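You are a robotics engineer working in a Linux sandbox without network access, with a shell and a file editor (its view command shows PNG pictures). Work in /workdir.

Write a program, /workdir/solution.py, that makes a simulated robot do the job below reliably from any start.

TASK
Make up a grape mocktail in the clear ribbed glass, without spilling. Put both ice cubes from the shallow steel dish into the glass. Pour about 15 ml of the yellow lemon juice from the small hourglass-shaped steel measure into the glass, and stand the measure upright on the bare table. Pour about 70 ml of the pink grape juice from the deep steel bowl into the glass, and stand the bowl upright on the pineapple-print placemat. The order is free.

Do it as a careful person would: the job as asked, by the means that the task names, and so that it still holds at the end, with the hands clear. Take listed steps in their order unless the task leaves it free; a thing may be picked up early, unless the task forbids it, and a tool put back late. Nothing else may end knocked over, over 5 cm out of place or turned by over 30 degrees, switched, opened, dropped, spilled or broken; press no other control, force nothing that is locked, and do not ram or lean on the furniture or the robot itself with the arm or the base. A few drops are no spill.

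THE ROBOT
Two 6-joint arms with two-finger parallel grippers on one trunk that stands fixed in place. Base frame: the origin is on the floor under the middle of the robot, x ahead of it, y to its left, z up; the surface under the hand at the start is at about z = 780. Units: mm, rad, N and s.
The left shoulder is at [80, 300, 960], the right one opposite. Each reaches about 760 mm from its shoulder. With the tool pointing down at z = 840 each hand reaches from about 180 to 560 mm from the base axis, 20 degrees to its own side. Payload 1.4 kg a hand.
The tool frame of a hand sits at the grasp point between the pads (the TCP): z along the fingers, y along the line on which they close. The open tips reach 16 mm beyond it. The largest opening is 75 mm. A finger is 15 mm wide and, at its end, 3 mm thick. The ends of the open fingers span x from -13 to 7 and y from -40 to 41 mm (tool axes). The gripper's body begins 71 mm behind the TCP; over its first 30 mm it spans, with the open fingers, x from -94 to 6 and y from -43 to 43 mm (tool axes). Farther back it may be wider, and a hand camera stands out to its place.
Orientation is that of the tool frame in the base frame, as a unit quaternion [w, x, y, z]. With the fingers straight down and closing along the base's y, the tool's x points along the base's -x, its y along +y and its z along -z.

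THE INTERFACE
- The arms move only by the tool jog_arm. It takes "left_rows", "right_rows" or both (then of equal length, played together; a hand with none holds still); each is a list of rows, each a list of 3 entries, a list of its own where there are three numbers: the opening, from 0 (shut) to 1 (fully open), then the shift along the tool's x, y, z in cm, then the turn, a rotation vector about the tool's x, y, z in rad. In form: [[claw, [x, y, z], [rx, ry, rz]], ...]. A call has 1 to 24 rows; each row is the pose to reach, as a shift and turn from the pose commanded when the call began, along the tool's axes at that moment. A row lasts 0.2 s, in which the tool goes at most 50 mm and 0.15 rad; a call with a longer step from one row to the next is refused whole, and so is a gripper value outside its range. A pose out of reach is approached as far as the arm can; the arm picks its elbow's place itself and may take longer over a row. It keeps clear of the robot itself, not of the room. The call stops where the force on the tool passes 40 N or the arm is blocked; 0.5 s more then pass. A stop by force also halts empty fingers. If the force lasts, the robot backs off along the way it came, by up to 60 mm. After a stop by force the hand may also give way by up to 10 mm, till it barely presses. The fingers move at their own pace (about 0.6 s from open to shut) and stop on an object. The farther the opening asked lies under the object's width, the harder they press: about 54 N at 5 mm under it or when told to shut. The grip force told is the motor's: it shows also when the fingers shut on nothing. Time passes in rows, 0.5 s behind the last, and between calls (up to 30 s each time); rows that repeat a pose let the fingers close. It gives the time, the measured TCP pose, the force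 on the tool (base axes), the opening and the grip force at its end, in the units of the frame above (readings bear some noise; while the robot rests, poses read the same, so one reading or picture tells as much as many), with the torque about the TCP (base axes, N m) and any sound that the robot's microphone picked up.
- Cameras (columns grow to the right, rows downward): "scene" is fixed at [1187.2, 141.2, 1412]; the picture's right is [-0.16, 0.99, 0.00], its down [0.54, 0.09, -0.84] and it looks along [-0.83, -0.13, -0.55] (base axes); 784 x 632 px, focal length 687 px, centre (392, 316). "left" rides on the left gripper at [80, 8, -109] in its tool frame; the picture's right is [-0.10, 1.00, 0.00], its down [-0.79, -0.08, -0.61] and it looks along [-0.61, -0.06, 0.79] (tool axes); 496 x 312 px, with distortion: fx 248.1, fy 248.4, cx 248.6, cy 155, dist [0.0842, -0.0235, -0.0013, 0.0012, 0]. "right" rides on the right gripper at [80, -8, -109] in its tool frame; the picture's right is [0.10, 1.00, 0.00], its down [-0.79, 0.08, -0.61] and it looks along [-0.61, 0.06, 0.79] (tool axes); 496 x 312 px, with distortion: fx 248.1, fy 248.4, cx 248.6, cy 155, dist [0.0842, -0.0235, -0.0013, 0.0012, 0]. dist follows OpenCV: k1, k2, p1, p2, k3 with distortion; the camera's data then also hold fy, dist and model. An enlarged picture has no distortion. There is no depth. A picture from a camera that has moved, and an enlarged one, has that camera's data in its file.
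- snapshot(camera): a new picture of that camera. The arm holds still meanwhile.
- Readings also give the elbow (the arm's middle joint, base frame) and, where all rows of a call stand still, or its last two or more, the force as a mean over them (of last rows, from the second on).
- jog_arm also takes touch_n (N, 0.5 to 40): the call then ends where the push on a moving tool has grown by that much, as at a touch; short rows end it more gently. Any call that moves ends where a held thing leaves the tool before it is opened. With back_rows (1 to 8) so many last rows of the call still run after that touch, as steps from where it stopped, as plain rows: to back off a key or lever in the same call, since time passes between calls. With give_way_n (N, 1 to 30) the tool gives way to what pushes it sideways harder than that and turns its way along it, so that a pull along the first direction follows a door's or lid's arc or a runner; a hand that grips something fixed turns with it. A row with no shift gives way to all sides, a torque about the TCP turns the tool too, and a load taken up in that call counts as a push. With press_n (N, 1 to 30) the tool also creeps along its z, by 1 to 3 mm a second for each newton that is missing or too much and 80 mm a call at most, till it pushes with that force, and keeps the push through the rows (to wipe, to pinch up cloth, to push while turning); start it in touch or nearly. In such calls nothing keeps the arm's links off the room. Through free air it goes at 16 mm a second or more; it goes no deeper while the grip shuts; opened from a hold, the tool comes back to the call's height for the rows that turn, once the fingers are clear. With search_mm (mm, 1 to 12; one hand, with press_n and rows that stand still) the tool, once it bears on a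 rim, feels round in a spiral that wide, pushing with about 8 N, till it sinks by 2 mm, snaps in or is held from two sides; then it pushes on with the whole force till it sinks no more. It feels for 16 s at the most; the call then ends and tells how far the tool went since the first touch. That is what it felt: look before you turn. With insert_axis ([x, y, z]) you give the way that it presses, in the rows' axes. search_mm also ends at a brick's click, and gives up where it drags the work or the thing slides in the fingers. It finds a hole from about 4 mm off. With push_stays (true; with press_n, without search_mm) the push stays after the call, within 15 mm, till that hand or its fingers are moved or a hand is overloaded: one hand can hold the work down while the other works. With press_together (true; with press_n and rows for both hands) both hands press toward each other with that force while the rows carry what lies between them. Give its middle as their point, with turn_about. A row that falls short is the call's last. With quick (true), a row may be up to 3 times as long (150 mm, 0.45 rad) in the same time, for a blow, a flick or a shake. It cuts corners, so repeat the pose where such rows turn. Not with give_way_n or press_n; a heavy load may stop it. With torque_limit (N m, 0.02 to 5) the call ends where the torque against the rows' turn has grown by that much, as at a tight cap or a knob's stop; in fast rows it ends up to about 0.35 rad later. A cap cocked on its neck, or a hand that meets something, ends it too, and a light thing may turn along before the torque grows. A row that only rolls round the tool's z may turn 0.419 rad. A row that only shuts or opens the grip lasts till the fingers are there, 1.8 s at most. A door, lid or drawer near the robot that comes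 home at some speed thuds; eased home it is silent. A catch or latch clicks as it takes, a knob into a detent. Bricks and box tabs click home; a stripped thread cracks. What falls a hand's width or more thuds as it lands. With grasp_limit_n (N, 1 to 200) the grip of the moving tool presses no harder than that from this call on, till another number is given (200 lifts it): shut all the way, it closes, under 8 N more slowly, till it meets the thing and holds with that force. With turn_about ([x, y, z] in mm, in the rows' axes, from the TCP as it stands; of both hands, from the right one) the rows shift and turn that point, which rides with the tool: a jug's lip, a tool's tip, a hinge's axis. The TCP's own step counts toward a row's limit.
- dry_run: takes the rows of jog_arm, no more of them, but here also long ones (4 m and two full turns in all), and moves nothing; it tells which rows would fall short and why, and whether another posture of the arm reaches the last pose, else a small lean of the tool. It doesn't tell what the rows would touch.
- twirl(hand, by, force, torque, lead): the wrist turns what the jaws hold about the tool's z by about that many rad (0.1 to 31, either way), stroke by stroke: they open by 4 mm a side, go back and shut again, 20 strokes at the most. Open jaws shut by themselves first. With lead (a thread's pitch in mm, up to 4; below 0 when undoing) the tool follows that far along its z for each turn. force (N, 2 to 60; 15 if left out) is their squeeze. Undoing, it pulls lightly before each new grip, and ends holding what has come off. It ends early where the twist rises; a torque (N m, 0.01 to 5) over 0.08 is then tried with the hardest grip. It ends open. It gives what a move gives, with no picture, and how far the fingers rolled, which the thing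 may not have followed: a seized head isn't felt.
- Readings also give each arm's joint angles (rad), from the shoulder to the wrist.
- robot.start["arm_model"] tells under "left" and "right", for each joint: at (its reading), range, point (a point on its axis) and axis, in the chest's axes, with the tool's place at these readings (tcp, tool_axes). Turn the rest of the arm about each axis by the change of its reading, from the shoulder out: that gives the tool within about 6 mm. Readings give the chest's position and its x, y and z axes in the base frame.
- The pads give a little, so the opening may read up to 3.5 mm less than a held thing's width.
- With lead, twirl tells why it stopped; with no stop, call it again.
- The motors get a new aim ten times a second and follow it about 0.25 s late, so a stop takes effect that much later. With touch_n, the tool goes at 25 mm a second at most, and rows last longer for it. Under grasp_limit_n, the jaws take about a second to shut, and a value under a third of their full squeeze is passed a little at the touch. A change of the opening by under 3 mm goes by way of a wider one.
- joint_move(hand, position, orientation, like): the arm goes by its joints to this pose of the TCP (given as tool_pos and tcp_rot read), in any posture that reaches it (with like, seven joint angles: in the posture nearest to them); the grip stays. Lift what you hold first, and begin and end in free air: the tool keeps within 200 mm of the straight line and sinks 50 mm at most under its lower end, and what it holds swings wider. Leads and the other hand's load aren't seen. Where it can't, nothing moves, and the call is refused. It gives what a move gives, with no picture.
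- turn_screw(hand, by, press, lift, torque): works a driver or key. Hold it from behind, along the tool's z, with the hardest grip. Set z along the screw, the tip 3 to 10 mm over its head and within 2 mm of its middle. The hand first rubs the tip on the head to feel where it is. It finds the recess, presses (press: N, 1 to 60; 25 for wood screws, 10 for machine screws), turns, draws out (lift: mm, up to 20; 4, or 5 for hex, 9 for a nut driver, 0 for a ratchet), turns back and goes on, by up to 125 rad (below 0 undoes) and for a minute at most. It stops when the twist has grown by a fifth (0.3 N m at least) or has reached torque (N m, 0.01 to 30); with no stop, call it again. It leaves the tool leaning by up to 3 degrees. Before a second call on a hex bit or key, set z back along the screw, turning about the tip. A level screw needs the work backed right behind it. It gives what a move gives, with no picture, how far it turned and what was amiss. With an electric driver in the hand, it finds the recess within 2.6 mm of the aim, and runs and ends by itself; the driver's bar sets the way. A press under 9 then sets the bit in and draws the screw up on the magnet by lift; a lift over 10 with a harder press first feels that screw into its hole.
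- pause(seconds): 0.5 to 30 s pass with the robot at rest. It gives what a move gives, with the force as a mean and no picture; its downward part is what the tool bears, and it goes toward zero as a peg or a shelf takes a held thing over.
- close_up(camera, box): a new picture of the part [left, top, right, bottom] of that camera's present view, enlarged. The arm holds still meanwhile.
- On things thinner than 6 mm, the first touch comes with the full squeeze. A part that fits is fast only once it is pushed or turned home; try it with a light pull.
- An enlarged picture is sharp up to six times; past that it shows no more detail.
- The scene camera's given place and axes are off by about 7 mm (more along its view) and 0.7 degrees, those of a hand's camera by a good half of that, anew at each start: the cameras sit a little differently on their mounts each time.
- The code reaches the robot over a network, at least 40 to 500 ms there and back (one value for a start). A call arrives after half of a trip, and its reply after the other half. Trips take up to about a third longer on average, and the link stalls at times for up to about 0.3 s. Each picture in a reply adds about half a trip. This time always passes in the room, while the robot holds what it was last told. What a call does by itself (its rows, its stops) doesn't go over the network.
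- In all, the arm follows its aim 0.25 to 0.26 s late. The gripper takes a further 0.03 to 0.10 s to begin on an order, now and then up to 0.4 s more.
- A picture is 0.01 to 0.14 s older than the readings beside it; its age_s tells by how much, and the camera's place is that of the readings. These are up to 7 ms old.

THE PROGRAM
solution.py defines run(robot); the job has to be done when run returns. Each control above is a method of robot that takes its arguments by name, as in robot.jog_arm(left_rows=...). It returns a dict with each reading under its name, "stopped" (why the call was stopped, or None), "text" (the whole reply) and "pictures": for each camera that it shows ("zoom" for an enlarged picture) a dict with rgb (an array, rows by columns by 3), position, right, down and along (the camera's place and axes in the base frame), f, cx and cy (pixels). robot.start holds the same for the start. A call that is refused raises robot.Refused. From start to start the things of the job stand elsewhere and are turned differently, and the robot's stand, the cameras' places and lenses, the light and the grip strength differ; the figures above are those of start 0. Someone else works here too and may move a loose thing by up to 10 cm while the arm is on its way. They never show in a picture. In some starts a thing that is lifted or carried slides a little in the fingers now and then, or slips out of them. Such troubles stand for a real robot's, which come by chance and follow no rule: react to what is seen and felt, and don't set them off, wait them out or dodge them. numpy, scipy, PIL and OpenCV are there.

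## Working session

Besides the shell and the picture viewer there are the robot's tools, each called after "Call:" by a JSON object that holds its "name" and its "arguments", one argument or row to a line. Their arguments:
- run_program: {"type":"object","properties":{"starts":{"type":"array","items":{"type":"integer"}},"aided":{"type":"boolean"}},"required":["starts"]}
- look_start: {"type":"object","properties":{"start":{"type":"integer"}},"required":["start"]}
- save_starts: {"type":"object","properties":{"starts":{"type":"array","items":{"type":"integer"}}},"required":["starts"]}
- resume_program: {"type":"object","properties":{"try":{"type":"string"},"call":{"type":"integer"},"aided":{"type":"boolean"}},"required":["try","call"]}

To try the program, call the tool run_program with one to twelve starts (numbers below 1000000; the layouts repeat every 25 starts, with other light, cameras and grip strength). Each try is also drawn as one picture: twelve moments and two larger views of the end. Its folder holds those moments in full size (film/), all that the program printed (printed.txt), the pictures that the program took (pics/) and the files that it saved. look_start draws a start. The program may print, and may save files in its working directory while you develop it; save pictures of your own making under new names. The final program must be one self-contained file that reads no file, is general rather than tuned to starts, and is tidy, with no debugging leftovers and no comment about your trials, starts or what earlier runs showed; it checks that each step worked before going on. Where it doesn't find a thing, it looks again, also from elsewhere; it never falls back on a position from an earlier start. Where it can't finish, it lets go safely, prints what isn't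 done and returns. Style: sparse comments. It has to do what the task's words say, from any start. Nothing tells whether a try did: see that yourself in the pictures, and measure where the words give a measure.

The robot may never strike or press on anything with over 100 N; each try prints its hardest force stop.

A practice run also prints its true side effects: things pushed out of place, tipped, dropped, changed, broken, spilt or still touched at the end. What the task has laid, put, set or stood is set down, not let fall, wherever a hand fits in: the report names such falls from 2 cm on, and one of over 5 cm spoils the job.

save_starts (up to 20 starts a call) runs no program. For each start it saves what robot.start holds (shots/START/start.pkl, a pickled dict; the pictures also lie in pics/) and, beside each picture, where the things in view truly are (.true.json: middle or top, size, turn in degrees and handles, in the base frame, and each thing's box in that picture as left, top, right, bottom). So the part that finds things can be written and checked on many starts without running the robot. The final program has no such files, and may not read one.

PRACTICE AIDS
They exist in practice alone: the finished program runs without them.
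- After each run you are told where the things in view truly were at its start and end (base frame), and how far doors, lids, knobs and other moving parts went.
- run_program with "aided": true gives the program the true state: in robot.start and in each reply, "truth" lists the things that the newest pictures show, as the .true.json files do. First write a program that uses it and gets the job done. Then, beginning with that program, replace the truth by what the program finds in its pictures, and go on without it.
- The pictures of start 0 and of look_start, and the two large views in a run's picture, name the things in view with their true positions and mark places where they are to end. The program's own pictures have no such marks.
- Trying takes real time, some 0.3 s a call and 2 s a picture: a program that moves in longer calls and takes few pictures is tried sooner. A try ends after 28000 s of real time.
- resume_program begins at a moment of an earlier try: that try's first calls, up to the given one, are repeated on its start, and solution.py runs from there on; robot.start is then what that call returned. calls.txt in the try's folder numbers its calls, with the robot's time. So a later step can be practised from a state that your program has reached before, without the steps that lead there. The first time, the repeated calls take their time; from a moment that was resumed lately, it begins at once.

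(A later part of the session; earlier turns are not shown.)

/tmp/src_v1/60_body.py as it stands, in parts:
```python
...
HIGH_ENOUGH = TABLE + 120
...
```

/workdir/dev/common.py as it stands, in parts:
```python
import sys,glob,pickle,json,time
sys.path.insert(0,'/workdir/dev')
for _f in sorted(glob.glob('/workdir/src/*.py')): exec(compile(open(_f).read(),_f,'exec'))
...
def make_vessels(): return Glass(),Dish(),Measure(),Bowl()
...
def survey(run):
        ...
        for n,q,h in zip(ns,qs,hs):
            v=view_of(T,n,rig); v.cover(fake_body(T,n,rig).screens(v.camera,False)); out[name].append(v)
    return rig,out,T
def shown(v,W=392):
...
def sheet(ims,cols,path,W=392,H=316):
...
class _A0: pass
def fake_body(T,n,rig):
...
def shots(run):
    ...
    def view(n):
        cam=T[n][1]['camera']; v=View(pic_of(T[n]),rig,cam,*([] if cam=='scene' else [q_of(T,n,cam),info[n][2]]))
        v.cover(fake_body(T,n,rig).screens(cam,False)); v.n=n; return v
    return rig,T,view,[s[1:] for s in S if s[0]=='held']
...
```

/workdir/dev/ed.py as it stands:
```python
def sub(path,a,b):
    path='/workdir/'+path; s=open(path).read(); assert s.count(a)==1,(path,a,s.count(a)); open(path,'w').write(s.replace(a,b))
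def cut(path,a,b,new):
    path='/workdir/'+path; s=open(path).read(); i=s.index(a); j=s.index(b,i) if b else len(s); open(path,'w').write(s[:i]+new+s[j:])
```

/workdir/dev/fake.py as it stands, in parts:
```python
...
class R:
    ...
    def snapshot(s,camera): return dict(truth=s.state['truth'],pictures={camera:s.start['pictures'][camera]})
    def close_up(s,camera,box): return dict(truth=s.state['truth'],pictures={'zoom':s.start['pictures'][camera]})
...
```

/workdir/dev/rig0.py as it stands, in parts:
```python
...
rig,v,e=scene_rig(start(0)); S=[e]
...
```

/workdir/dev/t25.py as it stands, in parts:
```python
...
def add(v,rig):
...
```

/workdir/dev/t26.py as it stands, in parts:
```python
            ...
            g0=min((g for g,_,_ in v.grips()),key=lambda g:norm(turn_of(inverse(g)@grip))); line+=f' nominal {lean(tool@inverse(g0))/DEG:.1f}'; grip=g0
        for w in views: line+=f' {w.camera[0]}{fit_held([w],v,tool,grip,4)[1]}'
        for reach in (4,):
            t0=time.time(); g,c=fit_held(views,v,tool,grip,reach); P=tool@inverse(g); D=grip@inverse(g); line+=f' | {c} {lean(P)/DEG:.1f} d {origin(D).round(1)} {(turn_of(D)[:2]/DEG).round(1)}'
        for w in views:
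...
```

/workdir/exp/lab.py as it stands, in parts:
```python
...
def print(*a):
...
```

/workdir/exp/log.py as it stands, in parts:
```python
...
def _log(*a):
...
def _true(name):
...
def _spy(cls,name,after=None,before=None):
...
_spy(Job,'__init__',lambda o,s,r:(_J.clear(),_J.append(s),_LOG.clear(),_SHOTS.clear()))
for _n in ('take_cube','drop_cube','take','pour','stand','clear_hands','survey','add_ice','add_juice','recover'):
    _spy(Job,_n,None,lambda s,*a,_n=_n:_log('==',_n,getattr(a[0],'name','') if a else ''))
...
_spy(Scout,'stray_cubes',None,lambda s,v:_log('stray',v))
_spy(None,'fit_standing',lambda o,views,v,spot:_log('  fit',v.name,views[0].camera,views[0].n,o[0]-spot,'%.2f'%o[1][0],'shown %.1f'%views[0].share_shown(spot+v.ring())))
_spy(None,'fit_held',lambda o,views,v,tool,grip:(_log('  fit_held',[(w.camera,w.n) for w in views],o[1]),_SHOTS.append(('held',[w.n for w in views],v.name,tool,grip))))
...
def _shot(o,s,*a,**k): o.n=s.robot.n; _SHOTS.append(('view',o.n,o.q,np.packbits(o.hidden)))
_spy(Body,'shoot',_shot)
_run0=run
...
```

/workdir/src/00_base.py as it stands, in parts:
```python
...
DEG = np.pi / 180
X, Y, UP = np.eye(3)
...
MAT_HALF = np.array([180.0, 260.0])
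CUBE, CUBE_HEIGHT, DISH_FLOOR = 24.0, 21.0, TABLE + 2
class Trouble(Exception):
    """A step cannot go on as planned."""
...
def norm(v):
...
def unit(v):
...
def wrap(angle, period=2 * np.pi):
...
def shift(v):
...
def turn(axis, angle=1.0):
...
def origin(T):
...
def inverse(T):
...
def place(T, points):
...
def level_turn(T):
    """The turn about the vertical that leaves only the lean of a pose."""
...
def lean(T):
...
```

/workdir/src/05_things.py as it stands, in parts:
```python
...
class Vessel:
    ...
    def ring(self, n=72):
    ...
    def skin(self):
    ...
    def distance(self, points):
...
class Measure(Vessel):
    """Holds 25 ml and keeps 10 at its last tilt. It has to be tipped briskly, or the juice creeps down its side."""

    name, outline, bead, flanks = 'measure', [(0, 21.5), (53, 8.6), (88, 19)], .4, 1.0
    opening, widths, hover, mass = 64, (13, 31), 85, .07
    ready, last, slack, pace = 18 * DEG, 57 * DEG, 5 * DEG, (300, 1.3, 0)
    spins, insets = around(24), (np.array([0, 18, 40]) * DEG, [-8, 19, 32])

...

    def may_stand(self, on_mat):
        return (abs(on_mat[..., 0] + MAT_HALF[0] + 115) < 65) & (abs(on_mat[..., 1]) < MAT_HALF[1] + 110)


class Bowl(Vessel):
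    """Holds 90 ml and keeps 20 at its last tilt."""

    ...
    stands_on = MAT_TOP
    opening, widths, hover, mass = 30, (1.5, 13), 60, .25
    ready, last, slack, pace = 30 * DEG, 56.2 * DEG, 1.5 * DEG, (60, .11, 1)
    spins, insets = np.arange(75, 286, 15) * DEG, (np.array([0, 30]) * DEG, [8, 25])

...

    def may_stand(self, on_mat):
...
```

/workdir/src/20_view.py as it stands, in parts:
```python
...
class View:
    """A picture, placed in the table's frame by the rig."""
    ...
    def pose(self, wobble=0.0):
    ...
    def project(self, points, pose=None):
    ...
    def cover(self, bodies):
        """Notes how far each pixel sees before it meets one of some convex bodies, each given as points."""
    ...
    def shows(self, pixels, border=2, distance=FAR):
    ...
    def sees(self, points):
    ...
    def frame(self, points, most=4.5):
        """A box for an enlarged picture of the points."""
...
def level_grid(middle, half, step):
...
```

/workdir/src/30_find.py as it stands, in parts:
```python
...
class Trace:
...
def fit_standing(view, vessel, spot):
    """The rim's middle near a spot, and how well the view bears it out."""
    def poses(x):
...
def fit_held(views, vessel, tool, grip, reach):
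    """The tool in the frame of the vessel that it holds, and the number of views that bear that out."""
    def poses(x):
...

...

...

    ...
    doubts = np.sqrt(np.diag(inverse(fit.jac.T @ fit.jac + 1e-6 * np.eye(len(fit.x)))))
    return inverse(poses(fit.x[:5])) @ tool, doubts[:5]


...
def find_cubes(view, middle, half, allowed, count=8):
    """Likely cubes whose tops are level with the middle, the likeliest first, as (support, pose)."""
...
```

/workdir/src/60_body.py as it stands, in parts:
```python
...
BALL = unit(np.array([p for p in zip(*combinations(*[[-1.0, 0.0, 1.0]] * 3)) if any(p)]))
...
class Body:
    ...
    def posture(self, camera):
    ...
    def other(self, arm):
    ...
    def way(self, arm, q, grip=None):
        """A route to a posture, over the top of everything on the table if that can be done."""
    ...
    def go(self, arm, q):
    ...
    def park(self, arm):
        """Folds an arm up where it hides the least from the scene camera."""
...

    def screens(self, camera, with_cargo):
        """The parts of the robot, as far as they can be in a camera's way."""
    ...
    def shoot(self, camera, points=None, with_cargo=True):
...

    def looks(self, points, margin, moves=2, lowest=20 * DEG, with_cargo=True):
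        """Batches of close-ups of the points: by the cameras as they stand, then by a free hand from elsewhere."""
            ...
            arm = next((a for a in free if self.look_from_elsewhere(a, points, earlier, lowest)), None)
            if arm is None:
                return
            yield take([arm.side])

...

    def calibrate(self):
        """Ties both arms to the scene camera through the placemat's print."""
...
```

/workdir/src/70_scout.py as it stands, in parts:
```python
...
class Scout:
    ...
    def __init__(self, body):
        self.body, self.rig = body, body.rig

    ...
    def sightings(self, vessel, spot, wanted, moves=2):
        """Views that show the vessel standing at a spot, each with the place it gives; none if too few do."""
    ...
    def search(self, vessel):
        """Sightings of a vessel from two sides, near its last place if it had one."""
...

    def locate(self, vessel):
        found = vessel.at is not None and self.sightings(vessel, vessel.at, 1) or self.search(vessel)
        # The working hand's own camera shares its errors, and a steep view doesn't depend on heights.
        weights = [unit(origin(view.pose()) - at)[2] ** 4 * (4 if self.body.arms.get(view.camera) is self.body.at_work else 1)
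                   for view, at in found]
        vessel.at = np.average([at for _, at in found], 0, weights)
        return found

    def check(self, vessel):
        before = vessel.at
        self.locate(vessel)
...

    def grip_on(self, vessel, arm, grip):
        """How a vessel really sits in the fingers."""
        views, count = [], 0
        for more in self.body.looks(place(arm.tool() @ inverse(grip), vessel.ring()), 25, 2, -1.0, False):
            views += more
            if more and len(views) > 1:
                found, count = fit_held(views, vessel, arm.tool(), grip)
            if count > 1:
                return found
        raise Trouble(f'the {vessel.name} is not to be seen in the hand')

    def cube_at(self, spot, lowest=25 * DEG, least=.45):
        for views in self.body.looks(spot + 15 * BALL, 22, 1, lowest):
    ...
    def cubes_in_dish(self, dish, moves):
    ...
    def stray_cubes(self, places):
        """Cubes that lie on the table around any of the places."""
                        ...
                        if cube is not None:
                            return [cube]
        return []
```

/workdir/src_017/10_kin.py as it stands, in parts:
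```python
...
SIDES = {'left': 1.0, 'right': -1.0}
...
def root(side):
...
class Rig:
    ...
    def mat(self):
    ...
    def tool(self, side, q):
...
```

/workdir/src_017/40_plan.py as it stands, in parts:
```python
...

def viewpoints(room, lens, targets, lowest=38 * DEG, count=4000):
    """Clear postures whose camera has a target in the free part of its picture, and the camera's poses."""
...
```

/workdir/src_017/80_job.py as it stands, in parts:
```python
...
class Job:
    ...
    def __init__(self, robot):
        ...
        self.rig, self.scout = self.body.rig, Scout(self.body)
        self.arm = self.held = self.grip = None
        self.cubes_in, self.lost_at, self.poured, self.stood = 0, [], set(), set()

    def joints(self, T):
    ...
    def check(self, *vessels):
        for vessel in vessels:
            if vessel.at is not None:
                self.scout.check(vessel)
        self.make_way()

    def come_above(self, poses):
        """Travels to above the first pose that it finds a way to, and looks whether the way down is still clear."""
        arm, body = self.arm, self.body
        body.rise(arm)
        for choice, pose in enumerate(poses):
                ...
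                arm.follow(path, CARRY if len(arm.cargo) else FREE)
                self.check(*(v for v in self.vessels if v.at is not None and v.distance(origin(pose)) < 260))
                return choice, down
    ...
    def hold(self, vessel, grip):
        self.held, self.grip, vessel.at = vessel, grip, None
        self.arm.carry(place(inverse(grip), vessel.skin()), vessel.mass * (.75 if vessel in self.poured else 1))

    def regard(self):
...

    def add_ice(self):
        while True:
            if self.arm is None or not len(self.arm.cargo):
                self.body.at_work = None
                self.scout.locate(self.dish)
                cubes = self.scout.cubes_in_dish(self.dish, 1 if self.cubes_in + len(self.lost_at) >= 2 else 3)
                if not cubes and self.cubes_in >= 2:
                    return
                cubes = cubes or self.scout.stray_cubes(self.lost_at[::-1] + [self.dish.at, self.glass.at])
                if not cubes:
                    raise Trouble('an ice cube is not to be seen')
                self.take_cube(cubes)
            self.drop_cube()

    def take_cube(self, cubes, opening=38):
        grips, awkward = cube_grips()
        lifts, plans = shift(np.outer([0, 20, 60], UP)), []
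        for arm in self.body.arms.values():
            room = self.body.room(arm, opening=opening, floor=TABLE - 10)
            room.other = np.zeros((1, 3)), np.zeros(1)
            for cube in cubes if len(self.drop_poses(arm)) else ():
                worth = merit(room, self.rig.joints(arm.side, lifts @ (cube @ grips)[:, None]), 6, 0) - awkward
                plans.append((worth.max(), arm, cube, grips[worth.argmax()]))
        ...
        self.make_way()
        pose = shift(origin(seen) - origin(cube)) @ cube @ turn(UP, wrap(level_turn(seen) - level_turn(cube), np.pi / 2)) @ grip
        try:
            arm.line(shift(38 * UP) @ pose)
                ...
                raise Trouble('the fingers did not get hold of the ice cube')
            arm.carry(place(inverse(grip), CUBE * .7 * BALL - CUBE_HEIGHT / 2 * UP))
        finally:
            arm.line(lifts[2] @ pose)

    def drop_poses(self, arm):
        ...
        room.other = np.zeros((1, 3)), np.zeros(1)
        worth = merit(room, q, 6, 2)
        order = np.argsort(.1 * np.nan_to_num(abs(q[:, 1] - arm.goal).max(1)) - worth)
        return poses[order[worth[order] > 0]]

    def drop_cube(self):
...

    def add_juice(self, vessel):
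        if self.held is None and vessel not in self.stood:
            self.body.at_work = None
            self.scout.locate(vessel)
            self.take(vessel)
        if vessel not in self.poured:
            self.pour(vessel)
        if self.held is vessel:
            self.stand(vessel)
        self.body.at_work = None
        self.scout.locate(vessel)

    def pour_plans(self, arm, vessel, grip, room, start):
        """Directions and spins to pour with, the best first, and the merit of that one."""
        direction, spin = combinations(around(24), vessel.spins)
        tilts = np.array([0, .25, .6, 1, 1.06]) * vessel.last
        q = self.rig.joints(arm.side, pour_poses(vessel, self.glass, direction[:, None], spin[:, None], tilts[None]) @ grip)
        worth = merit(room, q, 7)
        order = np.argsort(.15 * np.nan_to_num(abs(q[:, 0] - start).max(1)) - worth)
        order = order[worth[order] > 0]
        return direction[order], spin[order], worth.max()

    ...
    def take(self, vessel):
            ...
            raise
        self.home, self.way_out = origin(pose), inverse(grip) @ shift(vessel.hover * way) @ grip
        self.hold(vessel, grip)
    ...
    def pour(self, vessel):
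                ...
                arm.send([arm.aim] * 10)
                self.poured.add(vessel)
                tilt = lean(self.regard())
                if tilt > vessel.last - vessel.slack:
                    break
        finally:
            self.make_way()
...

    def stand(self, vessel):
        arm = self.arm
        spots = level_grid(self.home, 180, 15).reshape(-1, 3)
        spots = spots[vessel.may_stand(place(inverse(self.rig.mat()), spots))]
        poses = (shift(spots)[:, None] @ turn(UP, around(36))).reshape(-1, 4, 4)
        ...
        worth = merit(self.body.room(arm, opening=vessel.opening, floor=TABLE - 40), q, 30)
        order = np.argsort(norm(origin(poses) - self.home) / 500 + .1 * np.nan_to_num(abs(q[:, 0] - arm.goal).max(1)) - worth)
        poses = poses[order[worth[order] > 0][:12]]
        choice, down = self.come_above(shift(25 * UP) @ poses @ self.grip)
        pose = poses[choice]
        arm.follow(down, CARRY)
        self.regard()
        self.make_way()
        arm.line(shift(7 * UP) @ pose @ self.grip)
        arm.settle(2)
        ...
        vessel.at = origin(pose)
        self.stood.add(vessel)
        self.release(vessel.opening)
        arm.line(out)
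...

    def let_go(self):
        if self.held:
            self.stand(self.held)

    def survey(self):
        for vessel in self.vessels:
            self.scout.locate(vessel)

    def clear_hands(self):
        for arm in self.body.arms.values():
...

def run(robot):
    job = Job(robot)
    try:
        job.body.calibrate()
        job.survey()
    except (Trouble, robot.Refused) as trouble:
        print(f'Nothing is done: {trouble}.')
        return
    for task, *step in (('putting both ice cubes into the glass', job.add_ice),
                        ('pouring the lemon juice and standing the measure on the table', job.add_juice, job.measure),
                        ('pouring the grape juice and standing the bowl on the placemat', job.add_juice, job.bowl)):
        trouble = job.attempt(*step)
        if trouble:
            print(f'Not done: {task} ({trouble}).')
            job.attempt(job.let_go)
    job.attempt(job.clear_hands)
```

```bash
cd /workdir && python - <<'EOF'
import sys; sys.path.insert(0,'/workdir/dev')
from ed import *
sub('src/30_find.py',"    return inverse(poses(fit.x[:5])) @ tool, doubts[:5]","    return inverse(poses(fit.x[:5])) @ tool if (doubts[:5] < [2.3, 2.3, 2.3, .7, .7]).all() else None")
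sub('src/30_find.py',"that it holds, and the number of views that bear that out.","that it holds; None if the views leave that in doubt.")
cut('src/70_scout.py','    def grip_on(','    def cube_at(','''    def grip_on(self, vessel, arm, grip):
        """How a vessel really sits in the fingers."""
        points, views = vessel.skin() if vessel.flanks else vessel.ring(), []
        for more in self.body.looks(place(arm.tool() @ inverse(grip), points), 20, 3, -1.0, held=True):
            views += more
            for reach in (4, 12) * bool(more):
                found = fit_held(views, vessel, arm.tool(), grip, reach)
                if found is not None:
                    return found
        raise Trouble(f'the {vessel.name} is not to be seen in the hand')

''')
cut('src/70_scout.py','    def locate(','    def check(','''    def locate(self, vessel):
        self.in_sight.discard(vessel)
        found = vessel.at is not None and self.sightings(vessel, vessel.at, 1) or self.search(vessel)
        # The working hand's own camera shares its errors, and a steep view doesn't depend on heights.
        own = self.body.at_work and self.body.at_work.side
        weights = [unit(origin(view.pose()) - at)[2] ** 4 * (4 if view.camera == own else 1) for view, at in found]
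        vessel.at = np.average([at for _, at in found], 0, weights)
        self.in_sight.add(vessel)

''')
sub('src/70_scout.py',"self.body, self.rig = body, body.rig","self.body, self.rig, self.in_sight = body, body.rig, set()")
cut('src/60_body.py','    def looks(','    def calibrate(','''    def looks(self, points, margin, moves=2, lowest=20 * DEG, held=False):
        """Batches of close-ups of the points: by the cameras as they stand, then by a free hand from elsewhere."""
        def take(cameras):
            views = []
            for camera in cameras:
                lens = self.lens(camera, not held)
                ray = origin(lens.pose()) - middle
                if (lens.sees(points).mean() > .4 and unit(ray)[2] > np.sin(lowest)
                        and (camera == 'scene' or norm(ray) < 600)):
                    views.append(self.shoot(camera, (points[:, None] + margin * BALL).reshape(-1, 3), not held))
                    tried.append(unit(ray))
            return views

        middle, tried = points.mean(0), []
        free = sorted((a for a in self.arms.values() if a is not self.at_work),
                      key=lambda a: norm(root(a.side) - middle))
        yield take(['scene'] + [a.side for a in self.arms.values() if a not in free])
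        yield take([a.side for a in free])
        for _ in range(moves):
            arm = next((a for a in free if self.look_from_elsewhere(a, points, tried, lowest, held)), None)
            if arm is None:
                return
            tried.append(unit(origin(self.lens(arm.side).pose()) - middle))
            yield take([arm.side])

    def look_from_elsewhere(self, arm, points, tried, lowest, held):
        """Moves a free hand to where its camera sees the points, from another direction than those tried."""
        if self.at_work is None:
            self.park(self.other(arm))
        arm.claw = 75
        middle, lens, room = points.mean(0), self.lens(arm.side), self.room(arm, floor=HIGH_ENOUGH)
        q, cameras = viewpoints(room, lens, middle[None], 15 * DEG if held else max(lowest + 3 * DEG, 32 * DEG))
        lens.cover(place(arm.tool(), part) for part in hand_parts(75))
        some = points[::len(points) // 12 + 1]
        sight = some[:, None] + np.geomspace(.15, 1, 16)[:, None] * (origin(cameras)[:, None] - some)[:, :, None]
        seen = lens.shows(lens.project(some, cameras), 8) & (ball_gap(sight, np.zeros(16), *room.other) > 6)
        worth = 4 * seen.mean(1) - .4 * abs(q - arm.goal).max(1)
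        for direction in tried:
            worth += 3 * np.minimum(norm(unit(origin(cameras) - middle) - direction), 1 if held else .5)
        return any(self.go(arm, q[i]) for i in np.argsort(-worth)[:3] if seen[i].mean() > .4)

''')
sub('src/05_things.py','''    def may_stand(self, on_mat):
        return (abs(on_mat[..., 0] + MAT_HALF[0] + 115) < 65) & (abs(on_mat[..., 1]) < MAT_HALF[1] + 110)
''','''    def room_to_spare(self, on_mat):
        """How far a place lies inside the bare strip of table between the robot and the placemat."""
        return ([95, 400] - abs(on_mat[..., :2] + [MAT_HALF[0] + 115, 0])).min(-1)
''')
sub('src/05_things.py','''    def may_stand(self, on_mat):
        return (abs(on_mat[..., :2]) < MAT_HALF - 80).all(-1)
''','''    def room_to_spare(self, on_mat):
        return (MAT_HALF - 50 - abs(on_mat[..., :2])).min(-1)
''')
J='src/80_job.py'
sub(J,'''        self.arm = self.held = self.grip = None
        self.cubes_in, self.lost_at, self.poured, self.stood = 0, [], set(), set()
''','''        self.arm = self.body.arms['left']
        self.held = self.grip = self.home = self.way_out = None
        self.cubes_in, self.lost_at, self.served = 0, [], set()
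''')
sub(J,'''        for vessel in vessels:
            if vessel.at is not None:
                self.scout.check(vessel)
        self.make_way()
''','''        for vessel in vessels:
            self.scout.check(vessel)
        self.make_way()

    def locate(self, *vessels):
        self.body.at_work = None
        for vessel in vessels:
            self.scout.locate(vessel)
''')
sub(J,'''                self.check(*(v for v in self.vessels if v.at is not None and v.distance(origin(pose)) < 260))''',
'''                self.check(*(v for v in self.vessels if v in self.scout.in_sight and v.distance(origin(pose)) < 260))''')
sub(J,'''        self.held, self.grip, vessel.at = vessel, grip, None
        self.arm.carry(place(inverse(grip), vessel.skin()), vessel.mass * (.75 if vessel in self.poured else 1))''','''        self.held, self.grip, vessel.at = vessel, grip, None
        self.scout.in_sight.discard(vessel)
        self.arm.carry(place(inverse(grip), vessel.skin()), vessel.mass + vessel.juice / 1000)''')
cut(J,'    def add_ice(','    def take_cube(','''    def add_ice(self):
        while self.dish not in self.served:
            self.let_go()
            self.locate(self.glass, self.dish)
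            cubes = self.scout.cubes_in_dish(self.dish, 1 if self.cubes_in + len(self.lost_at) >= 2 else 3)
            if cubes or self.cubes_in < 2:
                self.take_cube(cubes or self.scout.stray_cubes(self.lost_at[::-1] + [self.dish.at, self.glass.at]))
                self.drop_cube()
            else:
                self.served.add(self.dish)

''')
sub('src/70_scout.py','''                            return [cube]
        return []''','''                            return [cube]
        raise Trouble('an ice cube is not to be seen')''')
sub(J,'''        pose = shift(origin(seen) - origin(cube)) @ cube @ turn(UP, wrap(level_turn(seen) - level_turn(cube), np.pi / 2)) @ grip
''','''        pose = seen @ turn(UP, np.pi / 2 * np.round((level_turn(cube) - level_turn(seen)) / (np.pi / 2))) @ grip
''')
cut(J,'    def add_juice(','    def pour_plans(','''    def add_juice(self, vessel):
        if self.held is not vessel:
            self.let_go()
            if vessel in self.served and self.stands_right(vessel):
                return
            self.locate(self.glass, vessel)
            self.take(vessel)
        if vessel not in self.served:
            self.pour(vessel)
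        self.stand(vessel)
        if not self.stands_right(vessel):
            raise Trouble(f'the {vessel.name} does not stand where it should')

    def stands_right(self, vessel):
        self.locate(vessel)
        return vessel.room_to_spare(place(inverse(self.rig.mat()), vessel.at)) > 0

''')
sub(J,'''                self.poured.add(vessel)
                tilt = lean(self.regard())
                if tilt > vessel.last - vessel.slack:
                    break
''','''                vessel.juice = vessel.keeps
                tilt = lean(self.regard())
                if tilt > vessel.last - vessel.slack:
                    self.served.add(vessel)
                    return
            raise Trouble(f'the {vessel.name} does not tip far enough')
''')
sub(J,"    def stand(self, vessel):","    def stand(self, vessel, even_unseen=False):")
sub(J,"spots[vessel.may_stand(place(inverse(self.rig.mat()), spots))]","spots[vessel.room_to_spare(place(inverse(self.rig.mat()), spots)) > 30]")
sub(J,'''        arm.follow(down, CARRY)
        self.regard()
''','''        arm.follow(down, CARRY)
        with suppress(*[Trouble] * even_unseen):
            self.regard()
''')
sub(J,"        self.stood.add(vessel)\n","")
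sub(J,'''        if arm is None:
            return
''','')
cut(J,'    def let_go(','    def clear_hands(','''    def let_go(self):
        if self.held:
            self.stand(self.held, even_unseen=True)
        elif len(self.arm.cargo):
            self.drop_cube()

''')
sub(J,'''        for arm in self.body.arms.values():
            self.body.park(arm)


def run''','''        self.let_go()
        for arm in self.body.arms.values():
            self.body.park(arm)


def run''')
cut(J,'def run(',None,'''def run(robot):
    job = Job(robot)
    try:
        job.body.calibrate()
    except (Trouble, robot.Refused) as trouble:
        print(f'Nothing is done: {trouble}.')
        return
    for vessel in job.vessels:
        job.attempt(job.locate, vessel)
    steps = {'putting both ice cubes into the glass': [job.add_ice],
             'pouring the lemon juice and standing the measure on the table': [job.add_juice, job.measure],
             'pouring the grape juice and standing the bowl on the placemat': [job.add_juice, job.bowl],
             'getting the hands clear': [job.clear_hands]}
    # The second round sees to it that each step still holds.
    troubles = {task: job.attempt(*steps[task]) for task in [*steps, *steps]}
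    for task, trouble in troubles.items():
        if trouble:
            print(f'Not done: {task} ({trouble}).')
''')
sub('src/05_things.py','''    """Holds 25 ml and keeps 10 at its last tilt. It has to be tipped briskly, or the juice creeps down its side."""''','''    """Keeps 10 of its 25 ml at its last tilt. It has to be tipped briskly, or the juice creeps down its side."""''')
sub('src/05_things.py',"    opening, widths, hover, mass = 64, (13, 31), 85, .07\n","    opening, widths, hover = 64, (13, 31), 85\n    mass, juice, keeps = .045, 25, 10\n")
sub('src/05_things.py',"    opening, widths, hover, mass = 30, (1.5, 13), 60, .25\n","    opening, widths, hover = 30, (1.5, 13), 60\n    mass, juice, keeps = .16, 90, 20\n")
sub('src/05_things.py',"Holds 90 ml and keeps 20 at its last tilt.","Keeps 20 of its 90 ml at its last tilt.")
sub(J,'''        for arm in self.body.arms.values():
            self.body.park(arm)
        arm, grip, way, facing''','''        self.clear_hands()
        arm, grip, way, facing''')
L='exp/log.py'
sub(L,"'clear_hands','survey','add_ice','add_juice','recover'","'add_ice','add_juice'")
cut(L,"_spy(None,'fit_standing'","_spy(Body,'shoot'","""_spy(None,'fit_standing',lambda o,w,v,spot:_log('  fit',v.name,w.camera,w.n,o[0]-spot,'%.2f'%o[1],'shown %.1f'%w.sees(spot+v.ring()).mean()))
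_spy(None,'fit_held',lambda o,views,v,tool,grip,reach:(_log('  fit_held',[(w.camera,w.n) for w in views],reach,o is not None),reach<5 and _SHOTS.append(('held',[w.n for w in views],v.name,tool,grip))))
_spy(None,'find_cubes',lambda o,w,*a:_log('  cubes',w.camera,w.n,[('%.2f'%c,origin(p)[:2].round().tolist()) for c,p in o[:3]],_true('cube')))
_spy(Scout,'sightings',lambda o,s,v,*a:_SHOTS.extend(('stands',w.n,v.name,at) for w,at in o))
def _shot(o,s,*a,**k): o.n=s.robot.n; _SHOTS.append(('view',o.n,o.q))
""")
sub('dev/t26.py',"for w in views: line+=f' {w.camera[0]}{fit_held([w],v,tool,grip,4)[1]}'\n        for reach in (4,):","for reach in (12,4):")
sub('dev/t26.py',"g,c=fit_held(views,v,tool,grip,reach);","g=fit_held(views,v,tool,grip,reach); c=g is not None; g=g if c else grip;")
EOF
cat dev/t24.py dev/t25.py | head -60
```

```text
from common import *
ims=[]
for run in ('015_start3','015_start6','015_start8','015_start15','015_start22','015_start41'):
    rig,out,T=survey(run); L=layout(int(run.split('start')[1])%25); V={v.name:v for v in make_vessels()}; line=run; M=true_to_est(rig,L)
    for name,views in out.items():
        v=V[name]; at,s=fit_standing(views[:1],v,place(M,np.r_[L[name.split()[-1]],v.top]))
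        if name in('measure','bowl'):
            d=np.arange(4,52,.25) if name=='measure' else np.arange(25,60,.25); S=[shore_support(w,v,fit_standing([w],v,at)[0],d) for w in views]
            line+=f' {name} '+' '.join(f'{d[s.argmax()]}({s.max():.2f})' for s in S)
        if name=='ice dish':
            C=[M@shift([x,y,803])@turn(UP,a) for x,y,a in L['cubes']]
            for vs in [[w] for w in views]+[views[:2],views[1:3]]:
                t=time.time(); f=find_cubes(vs,np.r_[at[:2],803],85,lambda g:norm((g-at)[...,:2])<62); o=''
                for sup,P in f[:4]:
                    c=min(C,key=lambda c:norm(origin(c)-origin(P))); e=norm(origin(c)-origin(P)); o+=f' {sup:.2f}'+(f'[{e:.1f}mm {wrap(turn_of(inverse(c)@P)[2],np.pi/2)/DEG:.0f}]' if e<15 else '')
                print('   ',len(vs),vs[0].camera,o,f'{time.time()-t:.1f}s')
                if len(vs)==1:
                    im=shown(vs[0]); ims.append(im)
                    for k,(sup,P) in enumerate(f[:3]): cv2.polylines(im,[np.int32(vs[0].project(place(P,17*heading(around(4)+np.pi/4))))],True,(0,0,255) if k<2 else (255,0,0),1)
    print(line)
sheet(ims,4,'view/a.png',372,250)
from t22 import *
def stats(view,at):
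    floor = level_grid(np.r_[at[:2], TABLE + 18], 39, 1.5); im,seen=view.flatten(floor); grey=im.mean(-1)
    if seen.mean()<.9: return None
    t=np.log(blur(grey,1)+10); d=abs(t-blur(t,5))
    return [np.median(d),np.percentile(grey,20),np.median(im[...,1]/(im[...,0]+im[...,2]+1)*2)],im
A={'ice':[],'grape':[]}; ims={'ice':[],'grape':[]}
def add(v,rig):
    for k,p in (('ice',[-278,170,35]),('grape',[-88,375,35])):
        at,s=fit_standing([v],Dish(),place(rig.mat(),p)); r=stats(v,at)
        if r and s[0]>.47: A[k].append(r[0]); ims[k].append(bgr(r[1]))
for s in range(40):
    b,v,true=first(s); add(v,b.rig)
for run in ('015_start3','015_start6','015_start8','015_start15','015_start22','015_start41'):
    rig,out,T=survey(run); b=Body(Replay(run),make_vessels()); b.rig.x=rig.x; b.rig.mat_guess=rig.mat_guess; views=[]
    for n in [n for n in range(1,len(T)) if T[n][0]=='snapshot']:
        v=view_of(T,n,rig)
        for s in SIDES: b.arms[s].q=b.arms[s].aim=q_of(T,n,s)
        views.append(v.cover(b.screens(v.camera,True))); add(v,rig)
    L=layout(int(run.split('start')[1])%25); M=true_to_est(rig,L); line=run
    for w in b.vessels:
        t=time.time(); spots=rim_spots(views[:11],w,place(rig.mat(),[-110,0,0]),580,Scout(b).on_worktop,3)
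        line+=f' {w.name} {[round(norm(p-place(M,np.r_[L[w.name.split()[-1]],w.top]))) for p in spots]} {time.time()-t:.0f}s'
    print(line)
np.set_printoptions(precision=3)
for k in A: print(k,len(A[k]),np.percentile(A[k],[0,5,50,95,100],axis=0).T)
```

```bash
cd /workdir && python - <<'EOF'
import sys; sys.path.insert(0,'/workdir/dev')
from ed import *
J='src/80_job.py'
cut(J,'    def add_ice(','    def take_cube(','''    def add_ice(self):
        while self.dish not in self.served:
            if len(self.arm.cargo) and not self.held and len(self.drop_poses(self.arm)):
                self.drop_cube()
            self.let_go()
            self.locate(self.glass, self.dish)
            cubes = self.scout.cubes_in_dish(self.dish, 1 if self.cubes_in + len(self.lost_at) >= 2 else 3)
            if cubes or self.cubes_in < 2:
                self.take_cube(cubes or self.scout.stray_cubes(self.lost_at[::-1] + [self.dish.at, self.glass.at]))
            else:
                self.served.add(self.dish)

''')
sub(J,'''            arm.carry(place(inverse(grip), CUBE * .7 * BALL - CUBE_HEIGHT / 2 * UP))
''','''            arm.carry(place(inverse(grip), CUBE * .7 * BALL - CUBE_HEIGHT / 2 * UP))
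            self.home = pose
''')
sub(J,'''        elif len(self.arm.cargo):
            self.drop_cube()
''','''        elif len(self.arm.cargo):
            self.arm.follow(self.come_above([shift(60 * UP) @ self.home])[1], CARRY)
            self.arm.line(shift(5 * UP) @ self.home)
            self.release(self.arm.opening + 9)
''')
sub(J,"self.home, self.way_out = origin(pose),","self.home, self.way_out = pose,")
sub(J,"level_grid(self.home, 180, 15)","level_grid(origin(self.home), 180, 15)")
sub(J,"""        order = np.argsort(norm(origin(poses) - self.home) / 500 + .1 * np.nan_to_num(abs(q[:, 0] - arm.goal).max(1)) - worth)
        poses = poses[order[worth[order] > 0][:12]]
""","""        poses = poses[ranking(worth, norm(origin(poses - self.home)) / 500 + .1 * travel(q[:, 0], arm.goal))[:12]]
""")
sub(J,"""        order = np.argsort(.15 * np.nan_to_num(abs(q[:, 0] - start).max(1)) - worth)
        order = order[worth[order] > 0]
""","""        order = ranking(worth, .15 * travel(q[:, 0], start))
""")
sub(J,"""        worth = merit(room, q, 6, 2)
        order = np.argsort(.1 * np.nan_to_num(abs(q[:, 1] - arm.goal).max(1)) - worth)
        return poses[order[worth[order] > 0]]
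""","""        return poses[ranking(merit(room, q, 6, 2), .1 * travel(q[:, 1], arm.goal))]
""")
sub('src/40_plan.py','def viewpoints(','''def travel(a, b):
    return np.nan_to_num(abs(a - b).max(-1))


def ranking(merits, costs):
    order = np.argsort(costs - merits)
    return order[merits[order] > 0]


def viewpoints(''')
EOF
cat > dev/t28.py <<'EOF'
from common import *
import re
for run in sys.argv[1:]:
    rig,T,view,H=shots(run); V={v.name:v for v in make_vessels()}; at={}; o=[]
    for l in open(f'runs/{run}/log.txt'):
        m=re.search(r'locate (.*?) \[(.*?)\]',l)
        if m: at[m[1]]=np.array(m[2].split(),float)
        m=re.search(r'  fit (.*) (scene|left|right) (\d+) \[(.*?)\] (\S+)',l)
        if m and m[1] in at: o.append((float(m[5]),fit_standing(view(int(m[3])),V[m[1]],at[m[1]])[1]))
        m=re.search(r"cubes (\w+) (\d+) \[\('(.*?)', \[(.*?)\]",l)
        if m:
            p=np.r_[eval(m[4]),803]; c=find_cubes(view(int(m[2])),p,30,lambda g:norm(g-p)<9,2); print(m[3],'%.2f'%c[0][0] if c else None,end=' | ')
    o=np.array(o); print('\n',np.percentile(o[:,1]-o[:,0],[0,5,50,95,100]),o[o.min(1)<.6].tolist())
EOF
OMP_NUM_THREADS=1 python dev/t28.py 017_start13 017_start5 && ./build.sh exp/log.py
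```

```text
0.91 0.91 | 0.33 0.28 | 0.43 0.42 | 0.34 0.34 | 0.79 0.79 | 0.98 0.98 | 0.72 0.72 | 0.91 0.91 | 0.96 0.95 | 0.30 0.27 | 
 [-0.37 -0.1   0.    0.04  0.08] [[0.67, 0.29531794657325006]]
0.90 0.90 | 0.66 0.67 | 0.89 0.88 | 0.86 0.86 | 0.38 0.37 | 0.77 0.77 | 0.32 0.32 | 
 [-1.   -0.55 -0.    0.02  0.12] [[0.89, 0.4602677966180695], [0.49, 0.5382136662494241], [0.75, 0.3761689854167898], [0.53, 0.5033704337371255], [0.75, 0.37693109399915], [0.56, 0.4519334045090407], [0.76, 0.3956444301305619], [0.88, 0.18060742682051867], [1.0, 0.0], [0.94, 0.1294301903454644]]
```

```bash
cd /workdir && sed -i 's/o.append((float(m\[5\]),fit_standing(view(int(m\[3\])),V\[m\[1\]\],at\[m\[1\]\])\[1\]))/o.append((float(m[5]),round(fit_standing(view(int(m[3])),V[m[1]],at[m[1]])[1],2),int(m[3])))/' dev/t28.py && OMP_NUM_THREADS=1 python dev/t28.py 017_start13 017_start5 | grep -v '|'; grep -n "search" -B3 -A4 runs/017_start5/log.txt | tail -42 | cut -c1-150
```

```text
 [-0.37 -0.1   0.    0.04  0.08] [[0.67, 0.3, 172.0]]
 [-1.   -0.55  0.    0.01  0.12] [[0.89, 0.46, 135.0], [0.49, 0.54, 137.0], [0.75, 0.38, 144.0], [0.53, 0.5, 146.0], [0.75, 0.38, 154.0], [0.56, 0.45, 156.0], [0.76, 0.4, 164.0], [0.88, 0.18, 204.0], [1.0, 0.0, 205.0], [0.94, 0.13, 248.0]]
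1-  41   101 calibrated chi 37 14
2-  41   101 == survey 
3:  41   101 search glass
4-  43   101   fit glass scene 43 [-4.7  1.8  0. ] 0.75 shown 1.0
5-  44   106   elsewhere left True
6-  45   106   fit glass left 45 [-2.4  1.   0. ] 0.92 shown 1.0
7-  45   106 locate glass [349.1 173.4 895. ] [([358.0, 170.0, 838.0], 0)]
8:  45   106 search ice dish
9-  47   106   fit ice dish scene 47 [-2.8  2.2  0. ] 0.79 shown 1.0
10-  48   106   fit ice dish left 48 [-1.1  1.5  0. ] 0.84 shown 0.8
11-  48   106 locate ice dish [410.7 323.8 816. ] [([420.0, 320.0, 798.0], 0)]
12:  48   106 search measure
13-  50   106   fit measure scene 50 [-1.4 -1.2  0. ] 0.66 shown 1.0
14-  52   116   elsewhere right True
15-  53   116   fit measure right 53 [-2.6 -0.6  0. ] 0.82 shown 1.0
16-  53   116 locate measure [299.5 -95.8 868. ] [([308.0, -100.0, 824.0], 0)]
17:  53   116 search bowl
18-  55   116   fit bowl scene 55 [-0.1  0.7  0. ] 0.94 shown 1.0
19-  57   125   elsewhere left True
20-  58   125   fit bowl left 58 [-0.1 -0.9  0. ] 0.63 shown 1.0
21-  58   125 locate bowl [726.1  19.6 843. ] [([736.0, 15.0, 812.0], 0)]
```

```bash
cd /workdir && grep -E " (135|137|144|204|205|248) \[" runs/017_start5/log.txt | cut -c1-150; grep " 172 \[" runs/017_start13/log.txt; cat > /tmp/v.py <<'EOF'
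import sys; sys.path.insert(0,'/workdir/dev')
from common import *
ims=[]
for a in sys.argv[1:]:
    run,ns=a.split(':'); rig,T,view,H=shots(run)
    for n in ns.split(','):
        w=view(int(n)); im=shown(w); cv2.putText(im,f'{run} {n} {w.camera}',(5,25),0,.8,(0,255,255),2); ims.append(im)
sheet(ims,3,'/workdir/view/a.png',440,330)
EOF
cp /tmp/v.py dev/v.py; python dev/v.py 017_start5:135,137,144,204,205 017_start13:172
```

```text
 135   241   fit glass left 135 [1.9 0.6 0. ] 0.89 shown 0.6
 137   241   fit ice dish left 137 [ 1.4 -0.8  0. ] 0.49 shown 0.4
 144   251   fit glass left 144 [-0.1 -0.3  0. ] 0.75 shown 0.6
 205   348   fit measure scene 204 [-0.2 -0.9  0. ] 0.88 shown 1.0
 205   348   fit measure left 205 [ 0.2 -2.2  0. ] 1.00 shown 1.0
 248   436   fit bowl scene 248 [2.1 1.5 0. ] 0.94 shown 1.0
 172   257   fit glass left 172 [-0.5  0.5  0. ] 0.67 shown 0.5
```

View /workdir/view/a.png

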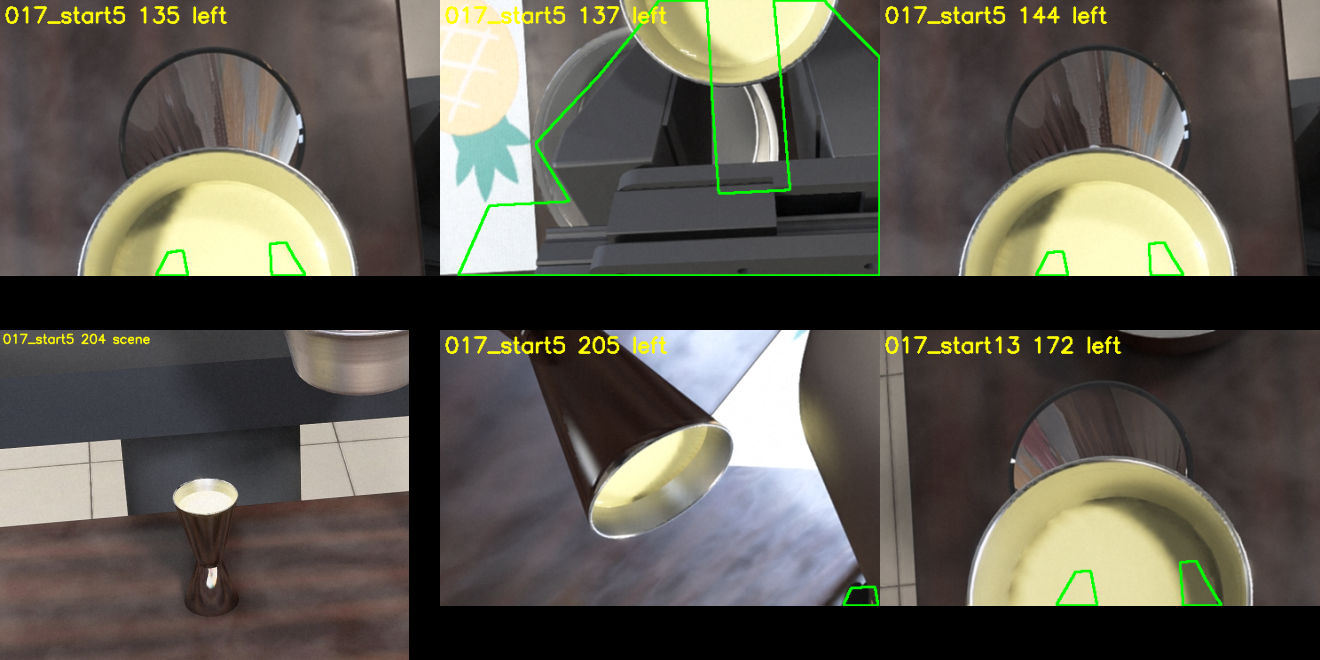

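```bash
cd /workdir && python - <<'EOF'
import sys; sys.path.insert(0,'/workdir/dev')
from ed import *
cut('src/60_body.py','    def screens(','    def looks(','''    def masked(self, view, with_cargo):
        """Marks in a view where the robot and its load are in the way."""
        bodies = []
        for arm in self.arms.values():
            centres, radii = arm_balls(self.rig, arm.side, arm.q)
            balls = centres[:, None] + radii[:, None, None] * BALL
            bodies += [*balls[:12]] if arm.side == view.camera else [*balls[:-5], np.vstack(balls[-5:-2])]
            *fingers, gripper = (place(arm.tool(), part) for part in hand_parts(arm.opening))
            bodies += [finger[i:i + 10] for finger in fingers for i in range(0, len(finger) - 5, 5)]
            bodies += [np.vstack([gripper] + [finger[-5:] for finger in fingers])]
            bodies += [(place(arm.tool(), arm.cargo) + origin(view.pose())) / 2] * with_cargo
        return view.cover(bodies)

    def lens(self, camera, with_cargo=True):
        """What a camera would see now, without a new picture."""
        if camera in SIDES:
            self.lenses[camera].q = self.arms[camera].actual()
        return self.masked(self.lenses[camera], with_cargo)

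    def shoot(self, camera, points=None, with_cargo=True):
        if points is None:
            picture = self.robot.snapshot(camera=camera)['pictures'][camera]
        else:
            picture = self.robot.close_up(camera=camera, box=self.lens(camera).frame(points))['pictures']['zoom']
        return self.masked(View(picture, self.rig, camera, *self.posture(camera)), with_cargo)

''')
s=open('/workdir/dev/common.py').read().replace("v.cover(fake_body(T,n,rig).screens(cam,False))","fake_body(T,n,rig).masked(v,False)").replace("v.cover(fake_body(T,n,rig).screens(v.camera,False))","fake_body(T,n,rig).masked(v,False)"); open('/workdir/dev/common.py','w').write(s)
EOF
OMP_NUM_THREADS=1 python dev/t26.py measure 017_start13 | cut -c5-; ./build.sh exp/log.py; cat > dev/lint.py <<'EOF'
import ast,builtins,glob,re
src=''.join(open(f).read() for f in sorted(glob.glob('/workdir/src/*.py'))); t=ast.parse(src)
defs=set(dir(builtins)); loads=set(); attrs=set(); adefs=set()
for n in ast.walk(t):
    if isinstance(n,(ast.FunctionDef,ast.ClassDef)): defs.add(n.name); adefs.add(n.name)
    if isinstance(n,ast.arg): defs.add(n.arg)
    if isinstance(n,ast.alias): defs.add(n.asname or n.name); adefs.add(n.asname or n.name)
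    if isinstance(n,ast.ExceptHandler): defs.add(n.name)
    if isinstance(n,ast.Name): (loads if isinstance(n.ctx,ast.Load) else defs).add(n.id); isinstance(n.ctx,ast.Store) and adefs.add(n.id)
    if isinstance(n,ast.Attribute): (attrs if isinstance(n.ctx,ast.Load) else adefs).add(n.attr)
print('undefined',loads-defs); print('unused',adefs-loads-attrs-{'run','_','__init__','__getitem__'})
print('unknown attrs',{n.attr for n in ast.walk(t) if isinstance(n,ast.Attribute) and n.attr not in adefs and ast.unparse(n.value).split('.')[-1] in('self','body','scout','arm','rig','view','vessel','lens','room','trace','job','glass','held')})
print('long',[(i+1,len(l)) for i,l in enumerate(src.split('\n')) if len(l)>120], len(src.split('\n')))
EOF
python dev/lint.py
```

```text
start13 [175, 177] true 1 prior 0.7 nominal 0.7 | False 0.7 d [ 0.  0. -0.] [0. 0.] | False 0.7 d [ 0.  0. -0.] [0. 0.] 0.5s
start13 [181, 182] true 19 prior 17.9 nominal 19.1 | True 19.6 d [ 0.3 -0.2  1.1] [-0.  -0.5] | True 19.6 d [ 0.2 -0.2  0.9] [-0.  -0.5] 0.5s
start13 [188, 189] true 54 prior 57.1 nominal 59.5 | True 54.5 d [ 6.3 -0.9  1.2] [1.  5.5] | True 54.4 d [ 6.2 -0.8  1.2] [0.8 5.5] 0.5s
start13 [199, 201] true 3 prior 0.2 nominal 0.9 | False 0.9 d [ 0.  0. -0.] [0. 0.] | False 0.9 d [ 0.  0. -0.] [0. 0.] 0.5s
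undefined set()
unused {'map_coordinates', 'juice_depth'}
unknown attrs set()
long [(1271, 121), (1276, 121), (1506, 124), (1520, 124), (1523, 121)] 1673
```

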